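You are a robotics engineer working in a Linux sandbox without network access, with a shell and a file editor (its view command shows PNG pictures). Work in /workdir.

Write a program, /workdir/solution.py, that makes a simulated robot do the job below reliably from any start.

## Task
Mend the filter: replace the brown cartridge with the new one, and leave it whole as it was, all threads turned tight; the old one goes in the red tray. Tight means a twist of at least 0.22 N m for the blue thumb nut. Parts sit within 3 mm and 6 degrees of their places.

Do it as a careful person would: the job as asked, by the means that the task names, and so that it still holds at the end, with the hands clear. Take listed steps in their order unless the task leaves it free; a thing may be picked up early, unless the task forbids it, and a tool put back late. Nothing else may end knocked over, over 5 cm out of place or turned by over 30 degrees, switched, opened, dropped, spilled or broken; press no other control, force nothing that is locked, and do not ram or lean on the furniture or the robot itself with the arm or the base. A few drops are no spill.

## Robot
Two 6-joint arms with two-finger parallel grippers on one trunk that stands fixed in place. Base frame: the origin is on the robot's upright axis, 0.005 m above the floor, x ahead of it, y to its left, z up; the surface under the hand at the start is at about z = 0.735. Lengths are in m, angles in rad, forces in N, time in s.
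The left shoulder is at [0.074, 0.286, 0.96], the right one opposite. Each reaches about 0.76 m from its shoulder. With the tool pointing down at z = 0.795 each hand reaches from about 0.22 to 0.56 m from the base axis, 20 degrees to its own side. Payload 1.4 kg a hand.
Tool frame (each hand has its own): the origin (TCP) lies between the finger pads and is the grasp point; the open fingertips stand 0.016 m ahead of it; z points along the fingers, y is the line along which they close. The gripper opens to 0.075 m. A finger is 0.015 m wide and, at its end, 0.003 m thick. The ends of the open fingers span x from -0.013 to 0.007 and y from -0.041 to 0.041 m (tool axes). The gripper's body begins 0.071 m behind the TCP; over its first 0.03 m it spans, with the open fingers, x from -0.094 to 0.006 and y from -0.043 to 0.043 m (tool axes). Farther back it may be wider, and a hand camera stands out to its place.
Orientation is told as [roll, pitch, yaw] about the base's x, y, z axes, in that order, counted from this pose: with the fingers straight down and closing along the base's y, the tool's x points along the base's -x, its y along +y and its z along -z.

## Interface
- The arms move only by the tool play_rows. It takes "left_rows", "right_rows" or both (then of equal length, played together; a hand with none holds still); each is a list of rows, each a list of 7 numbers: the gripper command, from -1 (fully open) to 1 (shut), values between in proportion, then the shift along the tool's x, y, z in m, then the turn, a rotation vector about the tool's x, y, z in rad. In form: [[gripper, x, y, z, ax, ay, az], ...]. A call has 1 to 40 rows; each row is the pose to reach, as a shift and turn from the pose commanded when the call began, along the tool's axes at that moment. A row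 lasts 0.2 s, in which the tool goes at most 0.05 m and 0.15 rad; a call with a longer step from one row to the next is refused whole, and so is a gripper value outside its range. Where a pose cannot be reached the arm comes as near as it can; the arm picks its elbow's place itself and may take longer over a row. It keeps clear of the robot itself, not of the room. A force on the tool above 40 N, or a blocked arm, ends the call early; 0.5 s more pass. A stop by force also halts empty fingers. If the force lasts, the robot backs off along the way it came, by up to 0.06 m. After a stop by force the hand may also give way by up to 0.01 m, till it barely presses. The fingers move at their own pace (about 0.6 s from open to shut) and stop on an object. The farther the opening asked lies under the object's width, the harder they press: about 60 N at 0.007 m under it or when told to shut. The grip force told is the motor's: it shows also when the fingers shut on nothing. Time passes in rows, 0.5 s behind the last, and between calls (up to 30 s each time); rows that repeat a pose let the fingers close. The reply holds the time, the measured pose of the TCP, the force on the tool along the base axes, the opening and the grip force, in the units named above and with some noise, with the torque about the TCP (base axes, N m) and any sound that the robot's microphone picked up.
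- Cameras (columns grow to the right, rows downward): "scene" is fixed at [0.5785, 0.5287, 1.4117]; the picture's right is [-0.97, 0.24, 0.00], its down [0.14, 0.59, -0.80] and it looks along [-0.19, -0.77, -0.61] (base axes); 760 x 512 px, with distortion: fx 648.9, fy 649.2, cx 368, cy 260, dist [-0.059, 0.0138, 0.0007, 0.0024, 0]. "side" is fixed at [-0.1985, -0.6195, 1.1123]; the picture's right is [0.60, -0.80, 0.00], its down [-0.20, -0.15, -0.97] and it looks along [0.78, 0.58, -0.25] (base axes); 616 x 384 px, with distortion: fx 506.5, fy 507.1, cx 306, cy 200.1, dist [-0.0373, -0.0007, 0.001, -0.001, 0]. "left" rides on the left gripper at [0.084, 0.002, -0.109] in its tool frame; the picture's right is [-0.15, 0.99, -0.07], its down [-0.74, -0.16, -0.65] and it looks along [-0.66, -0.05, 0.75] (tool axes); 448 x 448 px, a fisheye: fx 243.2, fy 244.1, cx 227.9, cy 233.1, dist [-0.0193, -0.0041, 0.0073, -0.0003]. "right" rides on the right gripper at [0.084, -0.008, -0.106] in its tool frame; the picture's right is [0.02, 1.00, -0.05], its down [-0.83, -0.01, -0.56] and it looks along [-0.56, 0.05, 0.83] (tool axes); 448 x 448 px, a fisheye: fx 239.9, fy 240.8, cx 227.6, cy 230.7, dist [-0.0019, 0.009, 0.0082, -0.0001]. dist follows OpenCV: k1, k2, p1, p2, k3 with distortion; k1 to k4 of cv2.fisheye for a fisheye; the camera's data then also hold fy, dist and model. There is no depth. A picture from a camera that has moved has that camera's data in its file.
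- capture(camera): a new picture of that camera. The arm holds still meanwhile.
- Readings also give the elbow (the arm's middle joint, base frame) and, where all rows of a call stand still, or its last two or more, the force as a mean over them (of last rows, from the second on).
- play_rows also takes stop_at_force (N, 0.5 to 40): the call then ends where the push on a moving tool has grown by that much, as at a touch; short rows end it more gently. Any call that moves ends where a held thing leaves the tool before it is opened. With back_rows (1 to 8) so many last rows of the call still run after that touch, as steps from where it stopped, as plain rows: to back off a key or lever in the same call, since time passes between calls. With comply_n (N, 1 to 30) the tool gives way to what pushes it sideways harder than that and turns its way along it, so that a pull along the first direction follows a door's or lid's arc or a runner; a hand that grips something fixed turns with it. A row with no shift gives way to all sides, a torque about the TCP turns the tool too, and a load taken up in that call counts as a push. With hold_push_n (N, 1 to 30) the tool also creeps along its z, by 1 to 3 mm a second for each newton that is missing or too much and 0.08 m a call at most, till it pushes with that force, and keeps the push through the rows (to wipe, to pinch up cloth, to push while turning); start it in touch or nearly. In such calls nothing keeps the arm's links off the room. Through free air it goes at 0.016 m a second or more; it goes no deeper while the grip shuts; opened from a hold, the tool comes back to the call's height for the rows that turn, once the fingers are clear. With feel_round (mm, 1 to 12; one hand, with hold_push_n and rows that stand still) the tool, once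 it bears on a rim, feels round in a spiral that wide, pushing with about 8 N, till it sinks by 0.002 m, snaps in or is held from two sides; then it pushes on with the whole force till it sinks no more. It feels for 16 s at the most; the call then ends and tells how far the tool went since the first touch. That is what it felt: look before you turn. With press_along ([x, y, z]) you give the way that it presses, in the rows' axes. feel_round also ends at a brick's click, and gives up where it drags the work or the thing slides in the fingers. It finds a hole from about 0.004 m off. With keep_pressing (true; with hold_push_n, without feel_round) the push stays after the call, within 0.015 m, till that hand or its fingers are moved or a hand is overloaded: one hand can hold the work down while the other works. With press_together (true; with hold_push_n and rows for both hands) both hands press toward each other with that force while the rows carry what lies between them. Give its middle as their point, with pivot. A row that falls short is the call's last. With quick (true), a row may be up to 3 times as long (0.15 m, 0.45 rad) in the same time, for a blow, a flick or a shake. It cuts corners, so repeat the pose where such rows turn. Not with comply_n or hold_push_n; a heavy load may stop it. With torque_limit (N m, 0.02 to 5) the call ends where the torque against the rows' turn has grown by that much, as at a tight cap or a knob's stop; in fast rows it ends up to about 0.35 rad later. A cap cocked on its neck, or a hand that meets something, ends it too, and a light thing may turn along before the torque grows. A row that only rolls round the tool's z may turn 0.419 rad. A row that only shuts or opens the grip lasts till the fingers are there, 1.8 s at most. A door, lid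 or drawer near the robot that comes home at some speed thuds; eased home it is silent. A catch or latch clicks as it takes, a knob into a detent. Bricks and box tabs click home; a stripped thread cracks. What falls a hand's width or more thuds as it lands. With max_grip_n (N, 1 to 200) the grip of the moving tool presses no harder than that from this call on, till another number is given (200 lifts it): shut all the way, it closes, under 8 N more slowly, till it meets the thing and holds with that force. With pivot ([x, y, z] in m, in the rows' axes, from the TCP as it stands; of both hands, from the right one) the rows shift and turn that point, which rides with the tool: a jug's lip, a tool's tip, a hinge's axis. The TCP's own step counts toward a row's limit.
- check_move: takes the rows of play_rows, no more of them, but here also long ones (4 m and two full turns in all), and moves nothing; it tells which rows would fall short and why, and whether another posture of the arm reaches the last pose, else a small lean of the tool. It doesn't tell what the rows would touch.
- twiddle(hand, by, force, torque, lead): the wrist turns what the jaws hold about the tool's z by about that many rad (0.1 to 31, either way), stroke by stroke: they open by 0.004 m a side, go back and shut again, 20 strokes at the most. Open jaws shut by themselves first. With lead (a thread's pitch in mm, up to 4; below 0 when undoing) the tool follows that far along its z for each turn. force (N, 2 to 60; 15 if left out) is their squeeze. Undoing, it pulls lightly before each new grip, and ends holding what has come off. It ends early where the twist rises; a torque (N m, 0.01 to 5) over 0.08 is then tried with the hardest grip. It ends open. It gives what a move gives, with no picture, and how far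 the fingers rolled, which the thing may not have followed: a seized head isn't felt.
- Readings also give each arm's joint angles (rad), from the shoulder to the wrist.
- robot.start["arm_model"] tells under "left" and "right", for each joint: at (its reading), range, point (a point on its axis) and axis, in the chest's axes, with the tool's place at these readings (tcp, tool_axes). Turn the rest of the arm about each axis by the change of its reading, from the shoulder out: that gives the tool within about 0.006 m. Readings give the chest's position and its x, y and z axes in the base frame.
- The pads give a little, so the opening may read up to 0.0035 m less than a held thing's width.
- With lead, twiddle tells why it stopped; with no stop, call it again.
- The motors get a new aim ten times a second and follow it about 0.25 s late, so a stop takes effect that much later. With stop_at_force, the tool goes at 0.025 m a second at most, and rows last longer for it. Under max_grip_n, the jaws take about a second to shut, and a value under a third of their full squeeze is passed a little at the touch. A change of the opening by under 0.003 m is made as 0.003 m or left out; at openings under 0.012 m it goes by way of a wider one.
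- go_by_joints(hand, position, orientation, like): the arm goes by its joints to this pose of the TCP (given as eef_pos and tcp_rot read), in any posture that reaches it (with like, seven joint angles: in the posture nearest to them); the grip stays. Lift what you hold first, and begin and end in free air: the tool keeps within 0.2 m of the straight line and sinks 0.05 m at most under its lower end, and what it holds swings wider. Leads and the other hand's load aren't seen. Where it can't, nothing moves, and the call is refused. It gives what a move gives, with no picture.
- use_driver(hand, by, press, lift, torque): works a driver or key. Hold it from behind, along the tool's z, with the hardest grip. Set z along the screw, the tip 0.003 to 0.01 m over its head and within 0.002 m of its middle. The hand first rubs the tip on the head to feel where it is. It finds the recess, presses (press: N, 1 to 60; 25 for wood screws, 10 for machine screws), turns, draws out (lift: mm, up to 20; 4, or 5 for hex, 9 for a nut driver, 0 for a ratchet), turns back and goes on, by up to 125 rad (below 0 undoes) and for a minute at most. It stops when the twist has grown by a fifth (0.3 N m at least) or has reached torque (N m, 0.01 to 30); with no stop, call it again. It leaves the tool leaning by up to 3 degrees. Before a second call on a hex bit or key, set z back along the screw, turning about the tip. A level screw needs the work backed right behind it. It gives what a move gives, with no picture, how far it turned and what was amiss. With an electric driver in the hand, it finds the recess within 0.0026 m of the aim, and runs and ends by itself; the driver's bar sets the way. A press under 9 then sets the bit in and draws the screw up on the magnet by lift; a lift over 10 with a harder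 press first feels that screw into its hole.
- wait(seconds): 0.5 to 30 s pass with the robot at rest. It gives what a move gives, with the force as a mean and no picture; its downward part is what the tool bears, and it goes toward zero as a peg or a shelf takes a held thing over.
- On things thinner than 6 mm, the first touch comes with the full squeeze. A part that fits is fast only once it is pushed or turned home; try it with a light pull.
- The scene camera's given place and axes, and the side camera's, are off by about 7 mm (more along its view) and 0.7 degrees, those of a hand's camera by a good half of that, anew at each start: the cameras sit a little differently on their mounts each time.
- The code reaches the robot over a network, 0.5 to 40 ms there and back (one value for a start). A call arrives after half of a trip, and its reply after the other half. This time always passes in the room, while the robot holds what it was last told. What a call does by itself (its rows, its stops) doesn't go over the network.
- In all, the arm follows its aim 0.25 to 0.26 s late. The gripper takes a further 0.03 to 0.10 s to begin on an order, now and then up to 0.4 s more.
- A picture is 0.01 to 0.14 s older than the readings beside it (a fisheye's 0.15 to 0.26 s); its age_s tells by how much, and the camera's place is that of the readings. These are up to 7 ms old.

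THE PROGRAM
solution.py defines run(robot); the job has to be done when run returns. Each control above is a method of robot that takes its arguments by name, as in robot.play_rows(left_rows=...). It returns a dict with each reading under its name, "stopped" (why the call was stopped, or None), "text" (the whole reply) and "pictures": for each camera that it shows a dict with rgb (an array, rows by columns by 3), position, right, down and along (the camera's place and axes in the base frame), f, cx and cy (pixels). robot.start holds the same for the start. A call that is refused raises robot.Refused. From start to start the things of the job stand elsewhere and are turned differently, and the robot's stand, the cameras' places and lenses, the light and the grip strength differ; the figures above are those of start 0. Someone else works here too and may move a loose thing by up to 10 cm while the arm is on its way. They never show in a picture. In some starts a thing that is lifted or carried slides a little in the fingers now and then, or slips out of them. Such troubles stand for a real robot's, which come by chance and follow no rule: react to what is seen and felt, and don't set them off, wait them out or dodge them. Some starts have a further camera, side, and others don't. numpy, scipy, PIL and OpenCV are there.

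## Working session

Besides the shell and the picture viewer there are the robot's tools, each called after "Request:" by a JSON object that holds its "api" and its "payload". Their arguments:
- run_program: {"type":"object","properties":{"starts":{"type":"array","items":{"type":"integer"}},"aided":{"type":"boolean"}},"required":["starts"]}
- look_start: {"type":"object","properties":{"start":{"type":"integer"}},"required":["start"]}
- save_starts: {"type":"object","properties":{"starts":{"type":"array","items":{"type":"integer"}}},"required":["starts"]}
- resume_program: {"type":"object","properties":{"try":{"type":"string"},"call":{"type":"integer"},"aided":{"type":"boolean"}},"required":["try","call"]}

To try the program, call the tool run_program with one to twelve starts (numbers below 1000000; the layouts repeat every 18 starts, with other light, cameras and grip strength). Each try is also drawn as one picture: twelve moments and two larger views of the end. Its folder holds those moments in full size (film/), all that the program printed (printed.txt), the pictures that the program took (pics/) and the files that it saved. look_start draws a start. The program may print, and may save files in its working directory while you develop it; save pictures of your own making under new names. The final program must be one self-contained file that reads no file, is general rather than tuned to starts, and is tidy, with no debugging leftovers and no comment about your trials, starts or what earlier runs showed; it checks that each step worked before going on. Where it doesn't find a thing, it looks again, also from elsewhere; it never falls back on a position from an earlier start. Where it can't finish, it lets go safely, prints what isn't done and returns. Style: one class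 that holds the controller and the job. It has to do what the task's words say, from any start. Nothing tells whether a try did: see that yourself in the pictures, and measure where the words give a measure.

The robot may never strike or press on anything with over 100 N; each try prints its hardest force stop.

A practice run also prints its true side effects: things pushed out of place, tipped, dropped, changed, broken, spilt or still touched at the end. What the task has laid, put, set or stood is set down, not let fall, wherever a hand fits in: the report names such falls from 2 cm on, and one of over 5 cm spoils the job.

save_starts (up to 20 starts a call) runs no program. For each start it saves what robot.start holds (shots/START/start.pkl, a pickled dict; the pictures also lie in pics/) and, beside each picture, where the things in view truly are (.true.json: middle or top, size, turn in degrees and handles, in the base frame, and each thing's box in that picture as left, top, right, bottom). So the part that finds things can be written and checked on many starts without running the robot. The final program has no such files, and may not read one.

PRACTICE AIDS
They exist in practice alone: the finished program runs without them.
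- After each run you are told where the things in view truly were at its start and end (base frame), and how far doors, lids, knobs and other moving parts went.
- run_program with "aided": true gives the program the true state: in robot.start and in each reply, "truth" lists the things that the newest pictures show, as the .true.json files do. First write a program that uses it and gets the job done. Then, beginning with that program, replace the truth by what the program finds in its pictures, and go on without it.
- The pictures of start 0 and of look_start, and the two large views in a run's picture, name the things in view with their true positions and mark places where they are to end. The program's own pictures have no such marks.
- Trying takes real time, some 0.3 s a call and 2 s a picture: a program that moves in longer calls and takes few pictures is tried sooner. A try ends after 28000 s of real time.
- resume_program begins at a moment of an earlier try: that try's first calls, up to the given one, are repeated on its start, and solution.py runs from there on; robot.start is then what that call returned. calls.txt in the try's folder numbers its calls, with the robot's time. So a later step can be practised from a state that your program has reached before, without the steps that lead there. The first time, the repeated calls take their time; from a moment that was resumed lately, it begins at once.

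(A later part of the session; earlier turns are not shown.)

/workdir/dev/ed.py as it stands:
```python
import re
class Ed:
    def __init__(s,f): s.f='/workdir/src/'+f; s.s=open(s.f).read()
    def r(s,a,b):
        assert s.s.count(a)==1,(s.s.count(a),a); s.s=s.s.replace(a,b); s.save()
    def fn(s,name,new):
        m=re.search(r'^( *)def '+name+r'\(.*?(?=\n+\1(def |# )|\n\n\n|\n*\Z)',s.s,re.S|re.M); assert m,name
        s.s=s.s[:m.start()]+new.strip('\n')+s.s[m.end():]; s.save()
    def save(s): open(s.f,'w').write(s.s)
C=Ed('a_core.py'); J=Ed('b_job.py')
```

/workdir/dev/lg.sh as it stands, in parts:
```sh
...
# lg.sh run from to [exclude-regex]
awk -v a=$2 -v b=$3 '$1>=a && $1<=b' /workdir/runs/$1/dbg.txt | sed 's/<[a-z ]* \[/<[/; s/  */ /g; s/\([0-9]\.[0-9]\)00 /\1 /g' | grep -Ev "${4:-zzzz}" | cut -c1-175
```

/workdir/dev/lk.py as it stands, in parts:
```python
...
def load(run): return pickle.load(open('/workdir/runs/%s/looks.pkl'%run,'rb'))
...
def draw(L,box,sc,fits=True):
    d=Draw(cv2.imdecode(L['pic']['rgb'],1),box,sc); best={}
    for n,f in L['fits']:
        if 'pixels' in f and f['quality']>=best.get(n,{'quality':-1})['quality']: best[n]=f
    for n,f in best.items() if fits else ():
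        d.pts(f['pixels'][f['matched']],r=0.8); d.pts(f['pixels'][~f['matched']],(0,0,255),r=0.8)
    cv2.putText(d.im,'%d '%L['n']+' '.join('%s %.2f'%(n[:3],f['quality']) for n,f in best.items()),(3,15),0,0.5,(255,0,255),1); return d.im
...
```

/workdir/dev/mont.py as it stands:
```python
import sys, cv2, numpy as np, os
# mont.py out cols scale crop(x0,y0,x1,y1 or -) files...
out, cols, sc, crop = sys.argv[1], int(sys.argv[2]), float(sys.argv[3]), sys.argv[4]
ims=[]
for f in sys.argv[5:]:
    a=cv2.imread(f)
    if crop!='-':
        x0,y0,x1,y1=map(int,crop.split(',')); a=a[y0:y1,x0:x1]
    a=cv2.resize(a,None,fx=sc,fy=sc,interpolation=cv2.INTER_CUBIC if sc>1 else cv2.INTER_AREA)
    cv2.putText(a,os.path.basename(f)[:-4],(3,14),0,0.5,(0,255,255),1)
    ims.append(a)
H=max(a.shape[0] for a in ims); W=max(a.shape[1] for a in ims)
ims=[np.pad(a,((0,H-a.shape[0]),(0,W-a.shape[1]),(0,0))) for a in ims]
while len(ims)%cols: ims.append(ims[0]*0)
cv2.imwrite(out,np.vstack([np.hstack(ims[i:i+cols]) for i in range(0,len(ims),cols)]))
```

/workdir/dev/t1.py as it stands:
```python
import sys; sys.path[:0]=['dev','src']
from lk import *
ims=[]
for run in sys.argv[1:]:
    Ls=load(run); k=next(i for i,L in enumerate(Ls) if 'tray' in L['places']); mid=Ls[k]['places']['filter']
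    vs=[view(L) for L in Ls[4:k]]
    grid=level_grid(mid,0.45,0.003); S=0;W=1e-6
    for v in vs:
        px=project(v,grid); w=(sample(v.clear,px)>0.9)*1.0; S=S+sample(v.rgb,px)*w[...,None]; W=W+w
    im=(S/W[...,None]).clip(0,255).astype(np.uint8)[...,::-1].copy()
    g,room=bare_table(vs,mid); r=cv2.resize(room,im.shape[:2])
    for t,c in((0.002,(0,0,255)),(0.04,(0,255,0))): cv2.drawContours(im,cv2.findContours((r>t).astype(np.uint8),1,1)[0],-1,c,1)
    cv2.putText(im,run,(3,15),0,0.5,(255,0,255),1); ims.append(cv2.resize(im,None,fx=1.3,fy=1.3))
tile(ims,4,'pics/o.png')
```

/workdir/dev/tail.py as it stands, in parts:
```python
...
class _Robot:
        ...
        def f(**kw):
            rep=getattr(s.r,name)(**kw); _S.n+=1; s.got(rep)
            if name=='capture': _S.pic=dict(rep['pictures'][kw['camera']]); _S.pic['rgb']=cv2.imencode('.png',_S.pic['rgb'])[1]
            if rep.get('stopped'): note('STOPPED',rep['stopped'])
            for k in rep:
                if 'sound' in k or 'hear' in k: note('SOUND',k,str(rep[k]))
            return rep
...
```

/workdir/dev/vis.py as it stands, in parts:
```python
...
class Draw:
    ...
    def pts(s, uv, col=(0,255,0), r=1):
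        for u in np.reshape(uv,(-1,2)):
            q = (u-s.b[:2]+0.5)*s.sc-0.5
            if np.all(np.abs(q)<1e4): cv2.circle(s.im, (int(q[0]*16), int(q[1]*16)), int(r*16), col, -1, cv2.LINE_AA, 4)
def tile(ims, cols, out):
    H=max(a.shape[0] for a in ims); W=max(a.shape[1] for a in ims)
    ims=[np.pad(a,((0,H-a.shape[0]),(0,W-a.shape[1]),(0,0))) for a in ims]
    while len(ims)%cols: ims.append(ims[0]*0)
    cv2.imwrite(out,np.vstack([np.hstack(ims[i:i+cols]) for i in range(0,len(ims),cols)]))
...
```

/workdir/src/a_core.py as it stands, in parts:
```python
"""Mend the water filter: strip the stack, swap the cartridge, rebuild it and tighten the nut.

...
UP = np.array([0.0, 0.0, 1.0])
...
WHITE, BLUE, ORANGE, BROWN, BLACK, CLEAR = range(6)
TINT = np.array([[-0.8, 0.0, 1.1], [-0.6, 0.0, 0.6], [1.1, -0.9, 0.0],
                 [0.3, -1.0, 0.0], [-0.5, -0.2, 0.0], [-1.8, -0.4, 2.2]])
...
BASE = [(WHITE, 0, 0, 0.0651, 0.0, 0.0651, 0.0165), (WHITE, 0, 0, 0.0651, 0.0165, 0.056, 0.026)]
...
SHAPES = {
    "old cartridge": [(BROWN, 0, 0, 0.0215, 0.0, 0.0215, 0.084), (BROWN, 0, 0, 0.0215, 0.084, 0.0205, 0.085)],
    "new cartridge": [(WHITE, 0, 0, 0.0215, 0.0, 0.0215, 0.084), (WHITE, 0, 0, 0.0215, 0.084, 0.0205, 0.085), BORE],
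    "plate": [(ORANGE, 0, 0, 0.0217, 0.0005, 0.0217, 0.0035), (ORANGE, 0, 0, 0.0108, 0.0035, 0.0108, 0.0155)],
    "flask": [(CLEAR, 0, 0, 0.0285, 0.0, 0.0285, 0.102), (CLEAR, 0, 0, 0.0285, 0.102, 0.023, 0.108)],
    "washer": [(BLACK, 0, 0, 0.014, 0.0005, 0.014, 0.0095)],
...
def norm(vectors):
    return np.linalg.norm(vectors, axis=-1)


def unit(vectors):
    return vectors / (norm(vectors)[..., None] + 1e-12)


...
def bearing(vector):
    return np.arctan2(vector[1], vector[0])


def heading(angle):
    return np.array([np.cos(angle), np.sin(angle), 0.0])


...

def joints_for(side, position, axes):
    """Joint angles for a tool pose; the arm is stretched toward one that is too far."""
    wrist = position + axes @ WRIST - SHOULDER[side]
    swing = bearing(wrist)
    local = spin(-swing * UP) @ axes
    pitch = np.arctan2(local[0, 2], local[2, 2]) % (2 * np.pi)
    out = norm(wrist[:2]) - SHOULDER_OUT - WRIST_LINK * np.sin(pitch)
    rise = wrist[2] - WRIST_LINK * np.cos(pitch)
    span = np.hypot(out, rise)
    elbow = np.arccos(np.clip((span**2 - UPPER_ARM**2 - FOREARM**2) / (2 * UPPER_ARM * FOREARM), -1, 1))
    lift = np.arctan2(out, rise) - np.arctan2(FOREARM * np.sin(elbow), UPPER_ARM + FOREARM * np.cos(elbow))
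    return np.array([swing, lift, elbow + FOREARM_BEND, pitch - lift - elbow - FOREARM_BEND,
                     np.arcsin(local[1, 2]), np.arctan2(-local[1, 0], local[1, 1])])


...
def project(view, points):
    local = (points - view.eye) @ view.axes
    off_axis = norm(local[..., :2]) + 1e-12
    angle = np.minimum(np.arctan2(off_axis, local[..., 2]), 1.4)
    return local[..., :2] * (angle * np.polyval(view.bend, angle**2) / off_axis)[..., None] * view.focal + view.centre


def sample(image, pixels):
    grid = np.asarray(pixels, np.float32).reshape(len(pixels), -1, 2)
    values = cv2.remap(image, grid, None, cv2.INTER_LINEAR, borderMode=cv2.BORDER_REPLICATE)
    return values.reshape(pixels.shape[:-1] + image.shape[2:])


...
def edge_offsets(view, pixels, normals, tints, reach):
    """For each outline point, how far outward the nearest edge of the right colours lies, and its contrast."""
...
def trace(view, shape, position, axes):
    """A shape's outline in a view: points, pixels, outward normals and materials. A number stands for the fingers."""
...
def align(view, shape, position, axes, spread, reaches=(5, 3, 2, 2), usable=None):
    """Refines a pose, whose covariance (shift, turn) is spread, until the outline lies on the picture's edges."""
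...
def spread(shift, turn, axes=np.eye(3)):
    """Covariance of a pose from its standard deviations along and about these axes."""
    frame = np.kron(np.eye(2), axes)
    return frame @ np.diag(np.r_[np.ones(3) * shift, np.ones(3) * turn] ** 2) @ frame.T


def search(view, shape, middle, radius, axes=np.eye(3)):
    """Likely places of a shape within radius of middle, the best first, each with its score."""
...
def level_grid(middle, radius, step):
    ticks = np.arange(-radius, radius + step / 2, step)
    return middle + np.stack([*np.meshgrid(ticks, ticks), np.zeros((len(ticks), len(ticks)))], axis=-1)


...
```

View /workdir/pics/o2.png

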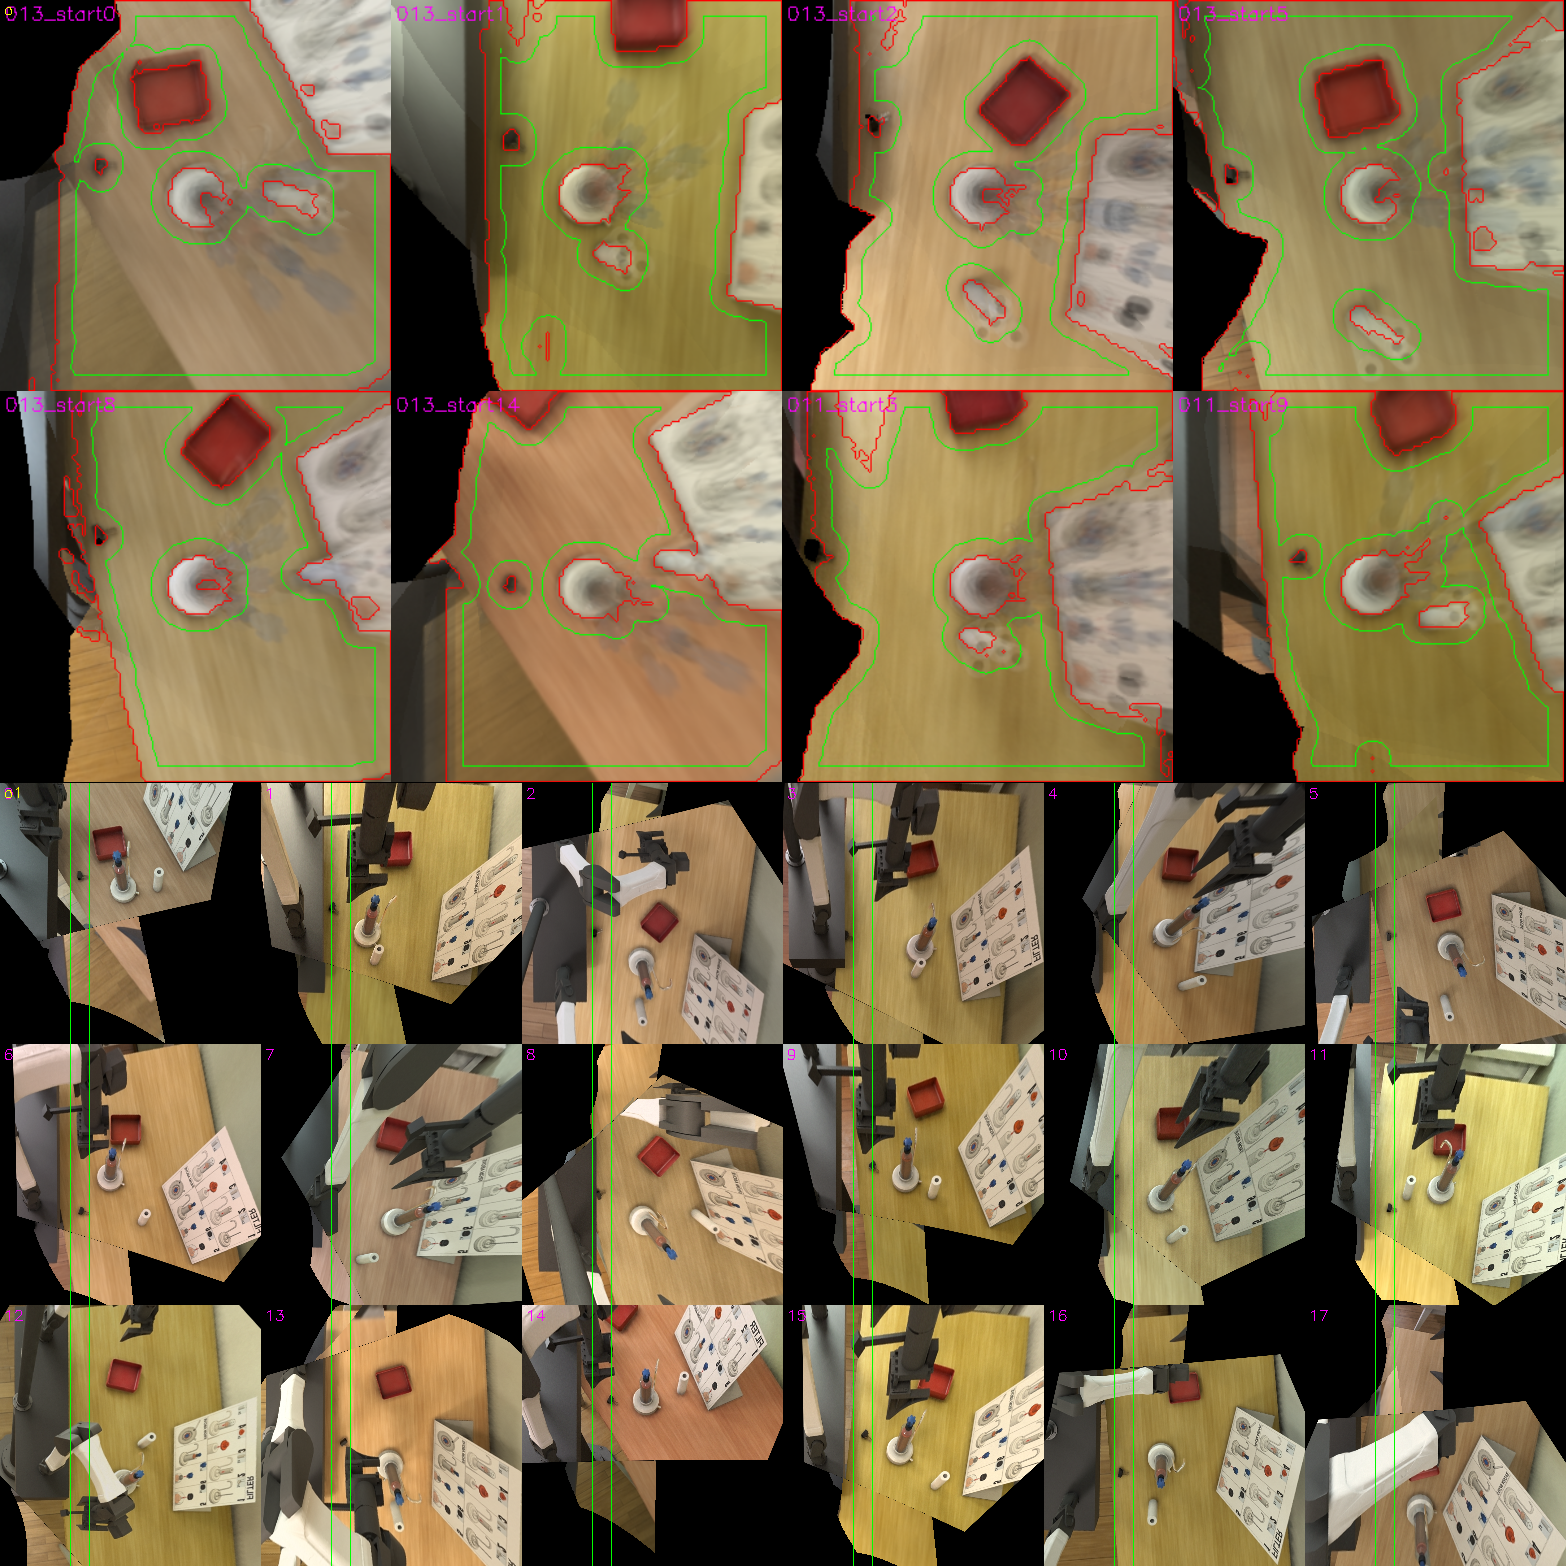

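```bash
cd /workdir && PYTHONPATH=dev python3 - <<'E'
from ed import *
C.fn('bare_table','''
def bare_table(views, middle):
    """Points of the table round middle, and how far each lies from an edge or from anything that is not bare table."""
    grid = level_grid(middle, 0.45, 0.01)
    near = abs(norm(grid - middle) - 0.12) < 0.03
    votes, slopes, counts = np.zeros(near.shape), np.zeros((2, *grid.shape)), np.full(near.shape, 0.1)
    for view in views:
        pixels = project(view, grid)
        seen, colour = sample(view.clear, pixels) > 0.9, sample(cv2.blur(view.log, (3, 3)), pixels)
        if (seen & near).sum() > 30:
            change = colour - np.median(colour[seen & near], axis=0)
            light = change.mean(axis=2)
            alike = (norm(change - light[..., None]) < 0.11 + 0.15 * abs(light)) & (abs(light) < 0.65)
            votes += seen * np.where(alike, 1.0, -0.8)
            seen = cv2.erode(seen.astype(np.uint8), np.ones((3, 3)))
            slopes += seen[..., None] * np.clip(np.gradient(colour, axis=(0, 1)), -0.1, 0.1)
            counts += seen
    bare = (votes > 0) & (np.hypot(*norm(slopes)) / counts < 0.075)
    room = 0.01 * cv2.distanceTransform(np.pad(bare, 1).astype(np.uint8), cv2.DIST_L2, 5)[1:-1, 1:-1]
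    patches = cv2.connectedComponents((room > 0.025).astype(np.uint8))[1]
    return grid, room * np.isin(patches, patches[near & (patches > 0)])
''')
E
python3 dev/t1.py 013_start{0,1,2,5,8,14} 011_start{3,9}; cp pics/o.png pics/o1.png; cat > dev/t3.py <<'E'
import sys; sys.path[:0]=['dev','src']
from lk import *
ims=[]
for run in('013_start0','013_start1','013_start2','013_start5'):
    Ls=[L for L in load(run) if not L['stack']]
    best=[]
    for L in Ls:
        v=view(L); p=L['places']['filter']; px=project(v,p+0.02*UP)
        if norm(px-224)<170 and px[1]<230 and not (L['held'] and abs(px[0]-224)<50): best.append((norm(p-v.eye),L['n'],L,v,px))
    if not best: continue
    _,n,L,v,px=min(best,key=lambda b:b[0]); p=L['places']['filter']
    p=search(v,BASE,p,0.02)[0][0]; f=align(v,BASE,p,np.eye(3),spread(0.01,0.007),(8,5,3,2,2)); m=np.clip(px.astype(int),65,383)
    d=Draw(v.raw,(m[0]-65,m[1]-65,m[0]+65,m[1]+65),3); d.pts(f.pixels,r=0.7); ims.append(d.im)
tile(ims,4,'pics/o.png')
E
python3 dev/t3.py;  python3 dev/mont.py pics/o2.png 1 1 - pics/o1.png pics/o.png; python3 -c "
import cv2; a=cv2.imread('pics/o2.png'); cv2.imwrite('pics/o2.png',a[:1180])"
```

```text
(no output)
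```

View /workdir/pics/o2.png

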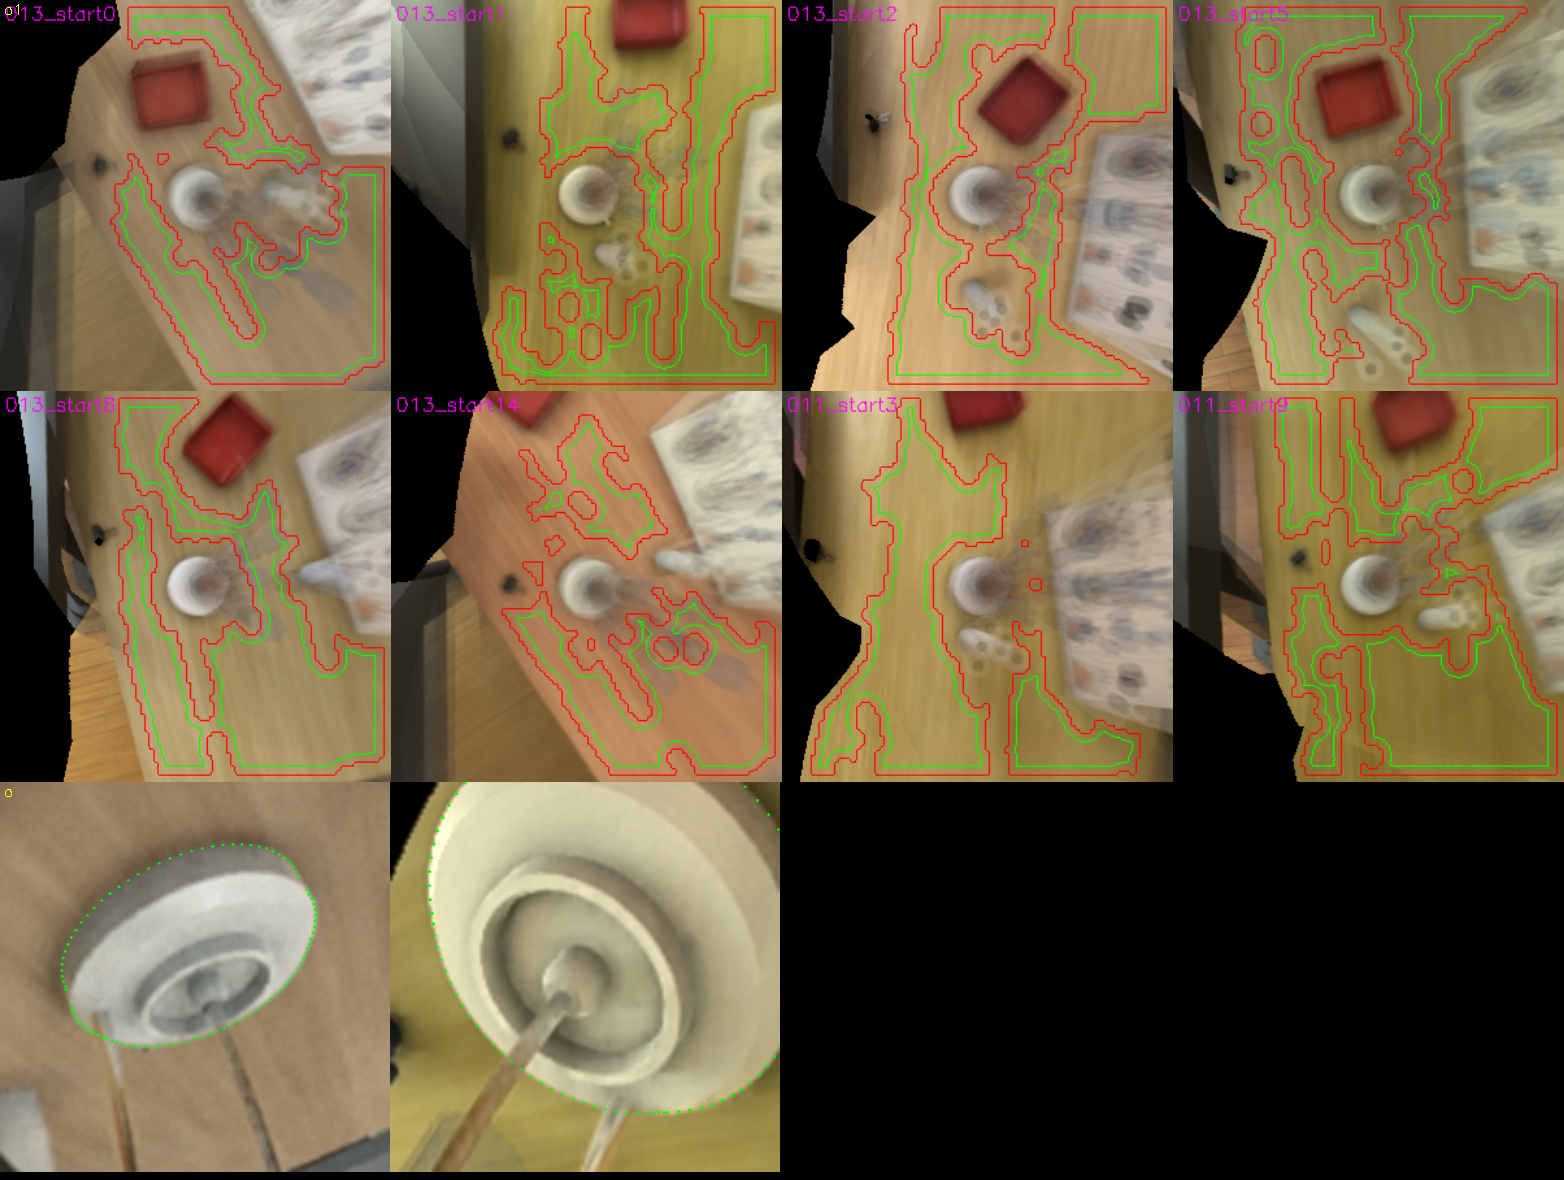

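```bash
cd /workdir && PYTHONPATH=dev python3 - <<'E'
from ed import *
C.r("np.clip(np.gradient(colour, axis=(0, 1)), -0.1, 0.1)","np.clip(np.gradient(change - 0.65 * light[..., None], axis=(0, 1)), -0.07, 0.07)")
C.r("/ counts < 0.075)","/ counts < 0.052)")
E
python3 dev/t1.py 013_start{0,1,2,5,8,14} 011_start{3,9}; for s in 0 1 2 5 8 14; do grep watch runs/013_start$s/dbg.txt | sed 's/<[a-z ]* \[.*y/y/; s/  */ /g' | awk '{k=$4 $5; if(c[$4]++<4) printf "%s; ", $0}' | sed 's/watch //g; s/[0-9]* [0-9]* \([a-z]\)/\1/g; s/y-*[0-9.]* //g; s/ cartridge//g' ; echo; done
```

```text
nut [2.9 0.2 20.9] lean 19.379 t1>; nut [2.4 0.2 21.6] lean 19.129 t0>; washer [2.9 0.1 21.1] lean 16.005 t1>; washer [2.8 0.0 21.2] lean 16.030 t1>; flask [35.3 -0.4 93.9] lean 26.284 t1>; flask [35.5 0.2 94.1] lean 26.963 t2>; plate [5.0 0.1 24.3] lean 15.518 t1>; plate [6.1 0.0 29.0] lean 15.316 t1>; old [27.6 -0.4 71.1] lean 22.788 t0>; old [27.6 -0.4 71.1] lean 22.788 t2>; 
nut [-2.7 -0.0 23.6] lean 0.324 t1>; nut [-3.1 -0.8 24.1] lean 0.528 t0>; washer [0.2 -0.4 20.1] lean 6.129 t1>; washer [0.1 -0.4 20.3] lean 6.310 t1>; flask [4.4 -1.3 100.0] lean 6.124 t0>; flask [3.4 -0.9 100.5] lean 7.374 t1>; plate [-0.7 -0.4 23.8] lean 5.044 t0>; plate [-0.6 -0.4 23.6] lean 4.842 t1>; old [49.5 -0.4 57.9] lean 45.024 t1>; old [50.1 -0.4 57.5] lean 45.063 t1>; new [7.6 0.2 75.3] lean 8.949 t1>; new [7.7 0.2 75.0] lean 8.820 t1>; new [7.9 0.2 75.0] lean 8.937 t1>; new [7.9 0.2 75.0] lean 8.914 t1>; plate [1.3 -0.4 23.7] lean 5.248 t0>; plate [0.9 -0.3 24.2] lean 5.566 t1>; flask [15.8 -0.9 96.2] lean 10.620 t1>; flask [16.3 -1.5 98.3] lean 11.090 t1>; 
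nut [-2.4 0.3 21.7] lean 0.416 t1>; nut [-1.9 -0.1 21.3] lean 1.117 t1>; washer [-1.0 -0.0 19.6] lean 5.368 t1>; washer [-1.1 -0.0 19.7] lean 5.448 t1>; flask [13.6 -0.2 99.3] lean 14.720 t0>; flask [12.2 -0.3 105.2] lean 15.889 t5>; plate [0.8 -0.1 23.2] lean 5.562 t1>; plate [0.8 -0.1 23.1] lean 6.089 t1>; old [2.5 -0.4 74.8] lean 2.601 t1>; old [2.5 -0.4 74.8] lean 2.601 t3>; new [6.3 0.1 78.6] lean 3.916 t1>; new [6.9 0.1 78.6] lean 4.273 t1>; new [7.2 0.1 78.6] lean 4.536 t1>; new [7.2 0.1 78.6] lean 4.506 t1>; 
nut [5.2 -0.2 19.8] lean 24.620 t0>; nut [4.8 -0.5 20.4] lean 24.480 t1>; washer [4.0 -0.3 19.7] lean 21.201 t1>; washer [4.0 -0.3 19.6] lean 21.236 t1>; flask [32.7 -0.0 86.6] lean 24.755 t4>; flask [32.7 -0.0 86.6] lean 24.755 t4>; plate [6.3 -0.3 23.3] lean 21.006 t1>; plate [6.2 -0.3 23.2] lean 20.971 t1>; old [25.6 0.5 70.1] lean 22.195 t1>; old [25.6 0.5 70.1] lean 22.195 t3>; new [28.1 0.3 70.2] lean 24.301 t1>; new [28.1 0.3 70.6] lean 24.783 t1>; new [28.1 0.4 70.6] lean 24.757 t1>; new [28.1 0.4 70.6] lean 24.773 t1>; plate [9.6 -0.3 21.8] lean 22.305 t1>; plate [9.3 -0.3 22.3] lean 22.418 t0>; flask [36.3 0.3 88.3] lean 23.940 t1>; flask [36.7 -0.6 95.6] lean 28.070 t1>; 
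nut [-1.6 0.0 24.3] lean 0.873 t1>; nut [-0.9 -0.3 23.1] lean 0.671 t1>; washer [-2.3 -0.2 19.8] lean 4.934 t1>; washer [-2.4 -0.3 19.8] lean 5.115 t1>; flask [11.3 -0.6 100.5] lean 12.949 t1>; flask [10.9 -1.2 100.4] lean 12.199 t3>; plate [0.2 -0.2 23.3] lean 4.601 t1>; plate [0.0 -0.2 23.5] lean 5.057 t1>; old [21.7 0.3 72.6] lean 17.699 t0>; old [21.7 0.3 72.6] lean 17.699 t1>; 
nut [-0.1 0.6 23.1] lean 10.018 t1>; nut [-0.1 0.5 22.9] lean 9.547 t1>; washer [3.0 0.3 20.5] lean 11.124 t0>; washer [2.8 0.4 20.7] lean 11.336 t1>; flask [36.6 0.2 95.0] lean 26.944 t0>; flask [36.1 1.3 96.3] lean 26.521 t2>; plate [-0.1 0.2 25.2] lean 9.729 t0>; plate [-0.3 0.3 25.4] lean 10.010 t0>; 
```

View /workdir/pics/o.png

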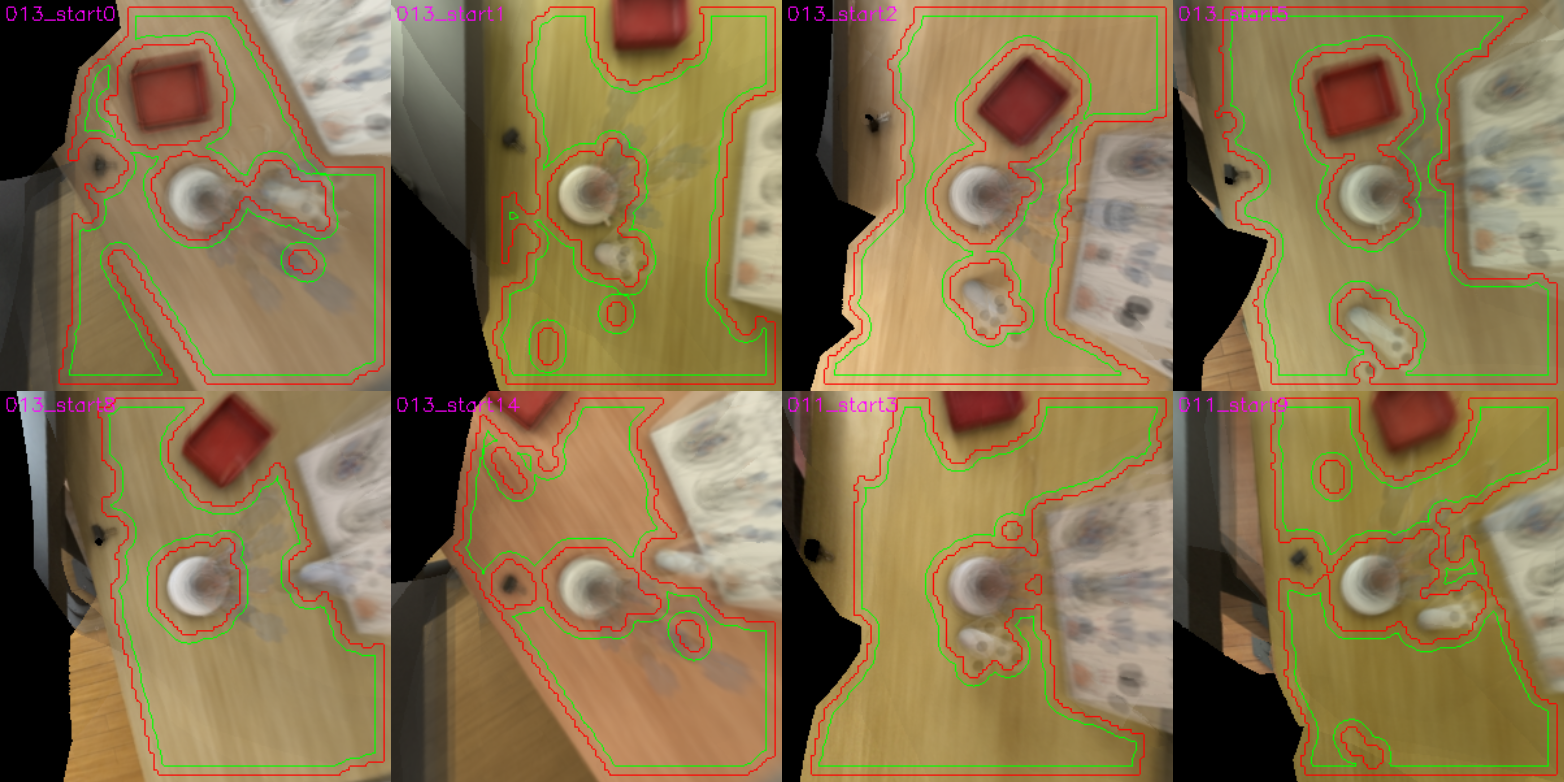

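```bash
cd /workdir && PYTHONPATH=dev python3 - <<'E'
from ed import *
C.r("def bare_table(views, middle):","def bare_table(views, middle, things):")
C.r('''    bare = (votes > 0) & (np.hypot(*norm(slopes)) / counts < 0.052)
''','''    edges = np.hypot(*norm(slopes)) / counts > 0.052
    bare = (votes > 0) & ~edges
    for way in map(heading, np.radians(np.arange(120, 240, 1.5))):
        steps = ((grid @ way - max(things @ way)) / 0.01).clip(0).astype(int)
        across = unit(way[0] * slopes[1] + way[1] * slopes[0])[edges & (steps > 11)]
        lengths = norm(np.transpose([np.bincount(steps[edges & (steps > 11)], channel, 1) for channel in across.T]))
        if lengths.max() > 16:
            bare &= steps < lengths.argmax()
''')
J.r("self.table = bare_table(views, middle)","self.table = bare_table(views, middle, np.array([middle, self.places[\"tray\"]]))")
E
sed -i "s/bare_table(vs,mid)/bare_table(vs,mid,np.array([mid,Ls[k]['places']['tray']]))/; s/fx=1.3,fy=1.3/fx=0.66,fy=0.66/; s/tile(ims,4/tile(ims,8/" dev/t1.py; python3 dev/t1.py 013_start{0,1,2,5,8,14} 011_start{3,9}; cp pics/o.png pics/o1.png
cat > dev/t4.py <<'E'
import sys; sys.path[:0]=['dev','src']
from lk import *
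ims=[]
for run in sys.argv[1:]:
    prev=None
    for L in load(run):
        h=L['held']
        if not h or h['name'] not in L['truth']: prev=None; continue
        t=L['truth'][h['name']]; rel=(np.array(t['centre'])-L['tool'][0])
        if prev and prev[0]==h['name'] and abs(rel[2]-prev[1][2])>0.003 and L['n']-prev[2]['n']>2:
            print(run,h['name'],prev[2]['n'],L['n'],'dz %.1f'%((rel-prev[1])[2]*1000),'tilt',prev[3],t['tilt'],'w',L['tool'][2])
            if h['name']=='flask': ims+=[draw(l,(150,80,300,300),1.77) for l in(prev[2],L)]
        prev=(h['name'],rel,L,t['tilt'])
tile(ims[:12],6,'pics/o.png')
E
python3 dev/t4.py 013_start{0,1,2,5,8,14}; python3 -c "
import cv2,numpy as np; a=cv2.imread('pics/o1.png');b=cv2.imread('pics/o.png');w=min(a.shape[1],b.shape[1]); cv2.imwrite('pics/o2.png',np.vstack([a[:,:w],b[:,:w]]))"
```

```text
013_start0 nut 220 224 dz -3.6 tilt 1 0 w 0.0294
013_start0 plate 312 316 dz -6.3 tilt 1 1 w 0.02
013_start1 old cartridge 272 276 dz -4.4 tilt 1 3 w 0.0418
013_start5 plate 300 304 dz -3.7 tilt 1 1 w 0.0211
013_start5 old cartridge 330 334 dz -5.4 tilt 1 1 w 0.0424
013_start5 flask 470 474 dz -3.9 tilt 1 1 w 0.0559
013_start8 old cartridge 276 280 dz -3.8 tilt 0 5 w 0.0413
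```

View /workdir/pics/o2.png

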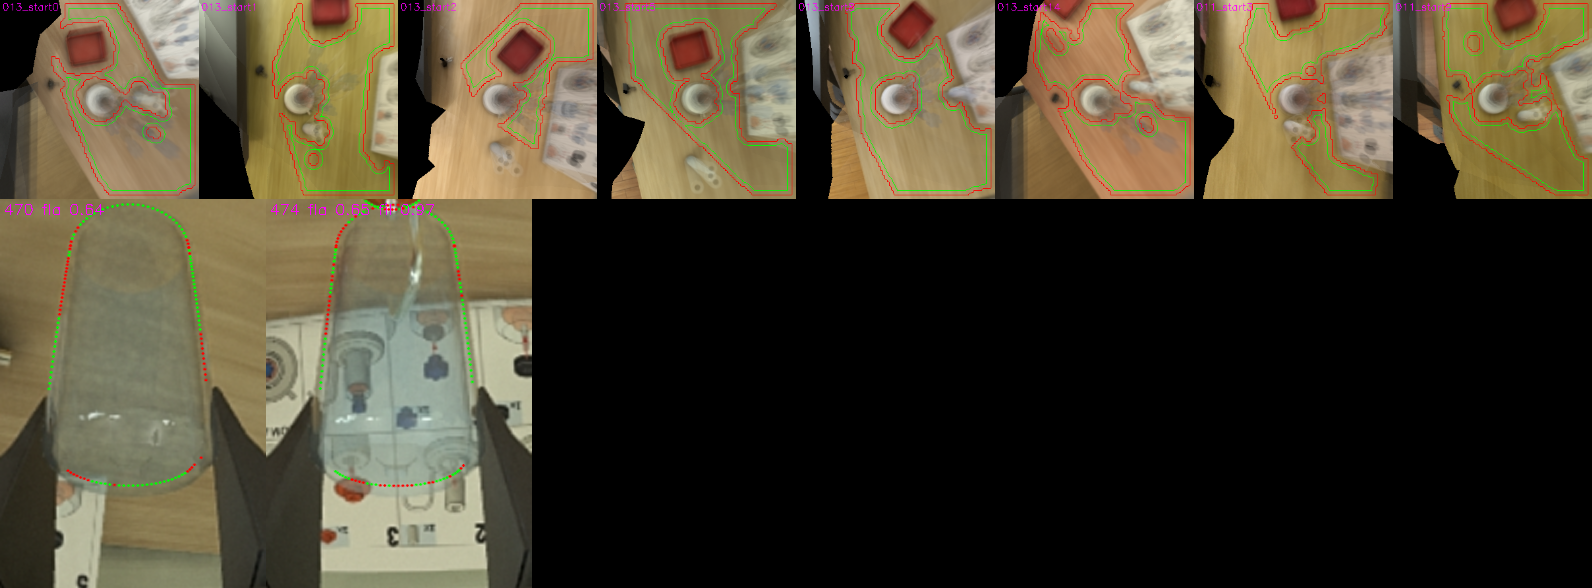

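```bash
cd /workdir && PYTHONPATH=dev python3 - <<'E'
from ed import *
C.r('''        across = unit(way[0] * slopes[1] + way[1] * slopes[0])[edges & (steps > 11)]
        lengths = norm(np.transpose([np.bincount(steps[edges & (steps > 11)], channel, 1) for channel in across.T]))
        if lengths.max() > 16:
''','''        square = norm(way[0] * slopes[1] + way[1] * slopes[0]) > 0.97 * np.hypot(*norm(slopes))
        lengths = np.bincount(steps[edges & square & (steps > 11)], minlength=1)
        if lengths.max() > 18:
''')
E
python3 dev/t1.py 013_start{0,1,2,5,8,14} 011_start{3,9}; cp pics/o.png pics/o1.png
cat > dev/t5.py <<'E'
import sys; sys.path[:0]=['dev','src']
from lk import *
A=[];B=[];Cc=[]
for run in sys.argv[1:]:
    L=[L for L in load(run) if L['held'] and L['held']['name']=='flask'][1]
    v=view(L); h=L['held']; P,R,_=L['tool']; m=project(v,P+R@(h['position']+0.07*h['axes'][:,2])).astype(int); box=(m[0]-55,m[1]-95,m[0]+55,m[1]+85)
    A.append(Draw(v.raw,box,2.4).im)
    for out,t in((B,[-1.8,-0.4,2.2]),(Cc,[-3.5,3.5,0])):
        g=v.log@np.array(t); g=g-np.median(g[box[1]:box[3],box[0]:box[2]]); out.append(Draw(np.repeat((128+g*200).clip(0,255).astype(np.uint8)[...,None],3,2),box,2.4).im)
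tile(A+B,6,'pics/o.png')
E
python3 dev/t5.py 013_start{0,1,2,5,8,14}; python3 -c "
import cv2,numpy as np; a=cv2.imread('pics/o1.png');b=cv2.imread('pics/o.png');w=min(a.shape[1],b.shape[1]); cv2.imwrite('pics/o2.png',np.vstack([a[:,:w],b[:,:w]]))"
```

```text
(no output)
```

View /workdir/pics/o2.png

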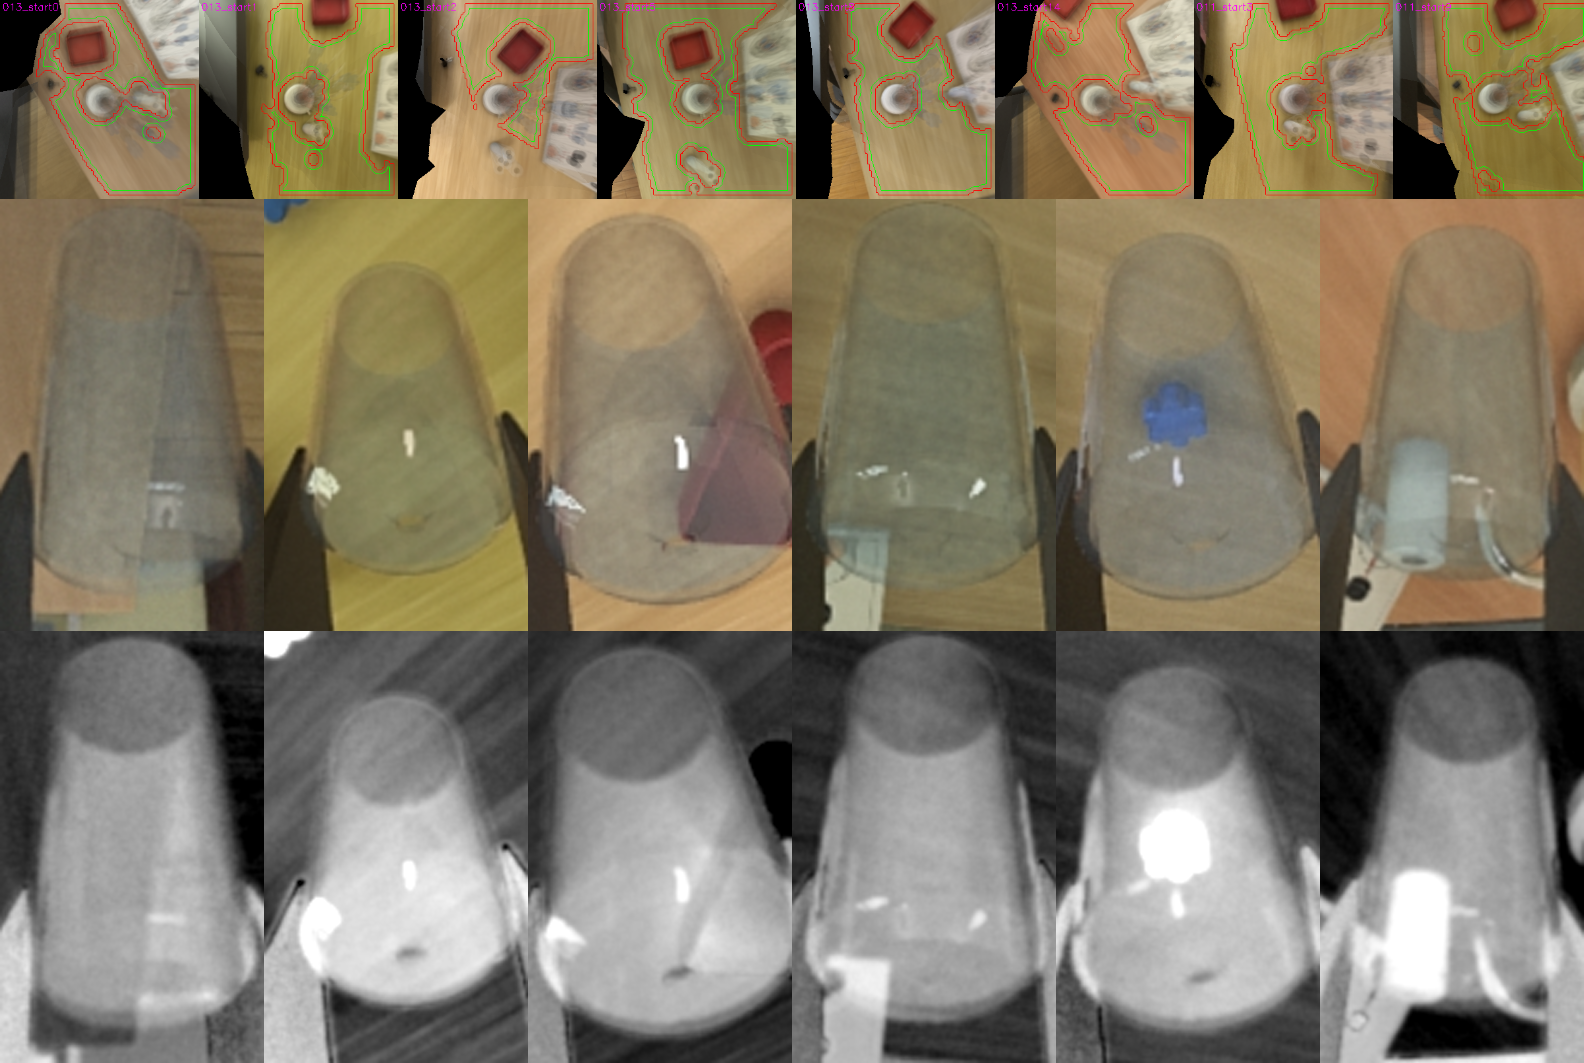

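```bash
cd /workdir && sed -i 's/^            bare &= steps < lengths.argmax()/            print(round(np.degrees(bearing(way))),lengths.argmax(),lengths.max(),end="; ");bare \&= steps < lengths.argmax()/' src/a_core.py && for r in 013_start{0,2,8,14} 011_start3; do python3 dev/t1.py $r; echo; done; sed -i 's/print(round.*end="; ");//' src/a_core.py
PYTHONPATH=dev python3 - <<'E'
from ed import *
C.r('''def make_view(picture):''','''def flask_outline(eye, focal):
    """The same for the flask, of which only both halves of the mouth and the inside of the far shoulder are sharp."""
    slope = np.arctan2(eye[2] - FLASK_SHOULDER[1], norm(eye[:2]) + FLASK_SHOULDER[0])
    shoulder = FLASK_SHOULDER + FLASK_FILLET * np.array([np.sin(slope), np.cos(slope)])
    points, normals = [], []
    for radius, z, half, side in ((FLASK_MOUTH[1], 0, 0, 1), (FLASK_MOUTH[0], 0, np.pi, -1), (*shoulder, np.pi, 1)):
        out = np.array([heading(bearing(eye) + half + angle) for angle in np.linspace(-1.05, 1.05, 30)])
        points.append(radius * out + z * UP)
        normals.append(side * unit(np.cross(points[-1] - eye, np.cross(UP, out))) * norm(points[-1] - eye)[:, None] / focal)
    return np.vstack(points), np.vstack(normals), np.full(90, CLEAR)


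def make_view(picture):''')
C.r('''    draw = finger_outline if np.isscalar(shape) else outline
    points, steps, materials = draw(shape, (view.eye - position) @ axes, view.focal[0])
''','''    eye, focal = (view.eye - position) @ axes, view.focal[0]
    if shape is SHAPES["flask"]:
        points, steps, materials = flask_outline(eye, focal)
    else:
        points, steps, materials = (finger_outline if np.isscalar(shape) else outline)(shape, eye, focal)
''')
C.r('''SEAT = {''','''FLASK_MOUTH, FLASK_SHOULDER, FLASK_FILLET = (0.0258, 0.0283), np.array([0.021, 0.101]), 0.0045
SEAT = {''')
E
cat > dev/t6.py <<'E'
import sys; sys.path[:0]=['dev','src']
from lk import *
import a_core
A=[]
for run in sys.argv[1:]:
    Ls=[L for L in load(run) if L['held'] and L['held']['name']=='flask'][:2]; h=Ls[0]['held']
    for L in Ls:
        v=view(L); P,R,_=L['tool']; pos,ax=P+R@h['position'],R@h['axes']
        pts,px,nr,mat=trace(v,SHAPES['flask'],pos,ax); o,c=edge_offsets(v,px,nr,TINT[mat],6)
        print(run,L['n'],np.round(h['position']*1000,1),np.round(np.median(o.reshape(9,10),1),1))
    m=project(v,pos+0.07*ax[:,2]).astype(int); box=(m[0]-55,m[1]-95,m[0]+55,m[1]+85)
    g=v.log@TINT[CLEAR]; g=g-np.median(g[box[1]:box[3],box[0]:box[2]]); d=Draw(np.repeat((128+g*200).clip(0,255).astype(np.uint8)[...,None],3,2),box,2.4)
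    d.pts(px,r=0.7); d.pts(project(v,pos+0.1065*ax[:,2]),(0,0,255)); A.append(d.im)
tile(A,6,'pics/o.png')
E
python3 dev/t6.py 013_start{0,1,2,5,8,14}
```

```text
144 24 19; 146 24 22; 147 23 36; 148 23 37; 150 22 30; 152 22 26; 180 23 23; -179 23 19; 
120 14 23; 122 12 22; 164 13 20; 166 16 22; 168 17 26; 170 18 24; 171 18 23; 172 24 23; 174 20 26; 176 28 32; 177 28 43; 178 28 45; 180 29 44; -179 29 41; -177 30 40; -176 31 38; -174 31 33; -173 30 28; -171 30 31; -170 31 23; 
160 24 25; 162 23 20; 164 22 27; 165 23 30; 166 21 32; 168 20 29; 170 21 34; 171 28 26; 172 30 30; 174 31 36; 176 32 43; 177 32 44; 178 32 44; 180 32 44; -179 34 43; -177 35 39; -176 35 30; -174 33 33; -173 34 33; -171 34 29; -170 36 24; -168 37 19; 
141 24 20; 142 24 25; 144 23 38; 146 22 49; 147 22 48; 148 22 38; 150 21 31; 152 21 21; 176 23 20; 177 21 23; 178 19 25; 
164 26 19; 165 27 20; 166 25 21; 168 26 22; 170 28 25; 171 28 27; 172 30 34; 174 30 35; 176 30 38; 177 31 43; 178 31 43; 180 31 37; -179 30 38; -177 29 37; -176 29 26; -174 28 22; 
013_start0 280 [34.8 -0.  87.6] [0.5 1.5 1.3 2.2 1.9 2.2 3.5 4.  0.8]
013_start0 284 [34.8 -0.  87.6] [1.2 1.4 1.  2.1 2.  1.8 4.  3.9 3.3]
013_start1 214 [ 4.9 -0.  96.3] [3.  0.3 0.  0.7 0.4 0.6 2.5 0.7 2.3]
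013_start1 218 [ 4.9 -0.  96.3] [-0.6 -0.5 -0.6  1.   0.9  0.9  3.   2.7  2.1]
013_start2 248 [13.  -0.  95.1] [ 0.6  1.   0.9  1.3  1.   1.2  3.4 -1.5  2.7]
013_start2 252 [13.  -0.  95.1] [-0.3  0.3 -0.1  1.2  1.4  1.7  3.9  4.3  3.3]
013_start5 270 [32.7 -0.  86.6] [-3.3 -0.9 -3.7 -2.1 -3.5 -2.1  5.1 -3.1 -3.4]
013_start5 274 [32.7 -0.  86.6] [-3.2 -4.2 -3.6 -1.8 -3.5 -2.5  2.5  3.5  2.5]
013_start8 217 [11.9 -0.  93.7] [-0.2  0.6  0.4  0.2  1.2  1.5  3.9  4.3  3.5]
013_start8 221 [11.9 -0.  93.7] [-1.8 -0.1  0.7  0.9  1.   1.6  0.2 -1.1  3.2]
013_start14 326 [36.4 -0.  89.4] [ 0.9  0.4  1.1  1.3  1.4  0.7 -1.6 -3.5 -1.5]
013_start14 330 [36.4 -0.  89.4] [ 0.7  0.2 -0.6  1.6  1.3  0.9 -1.1 -1.4  1.3]
```

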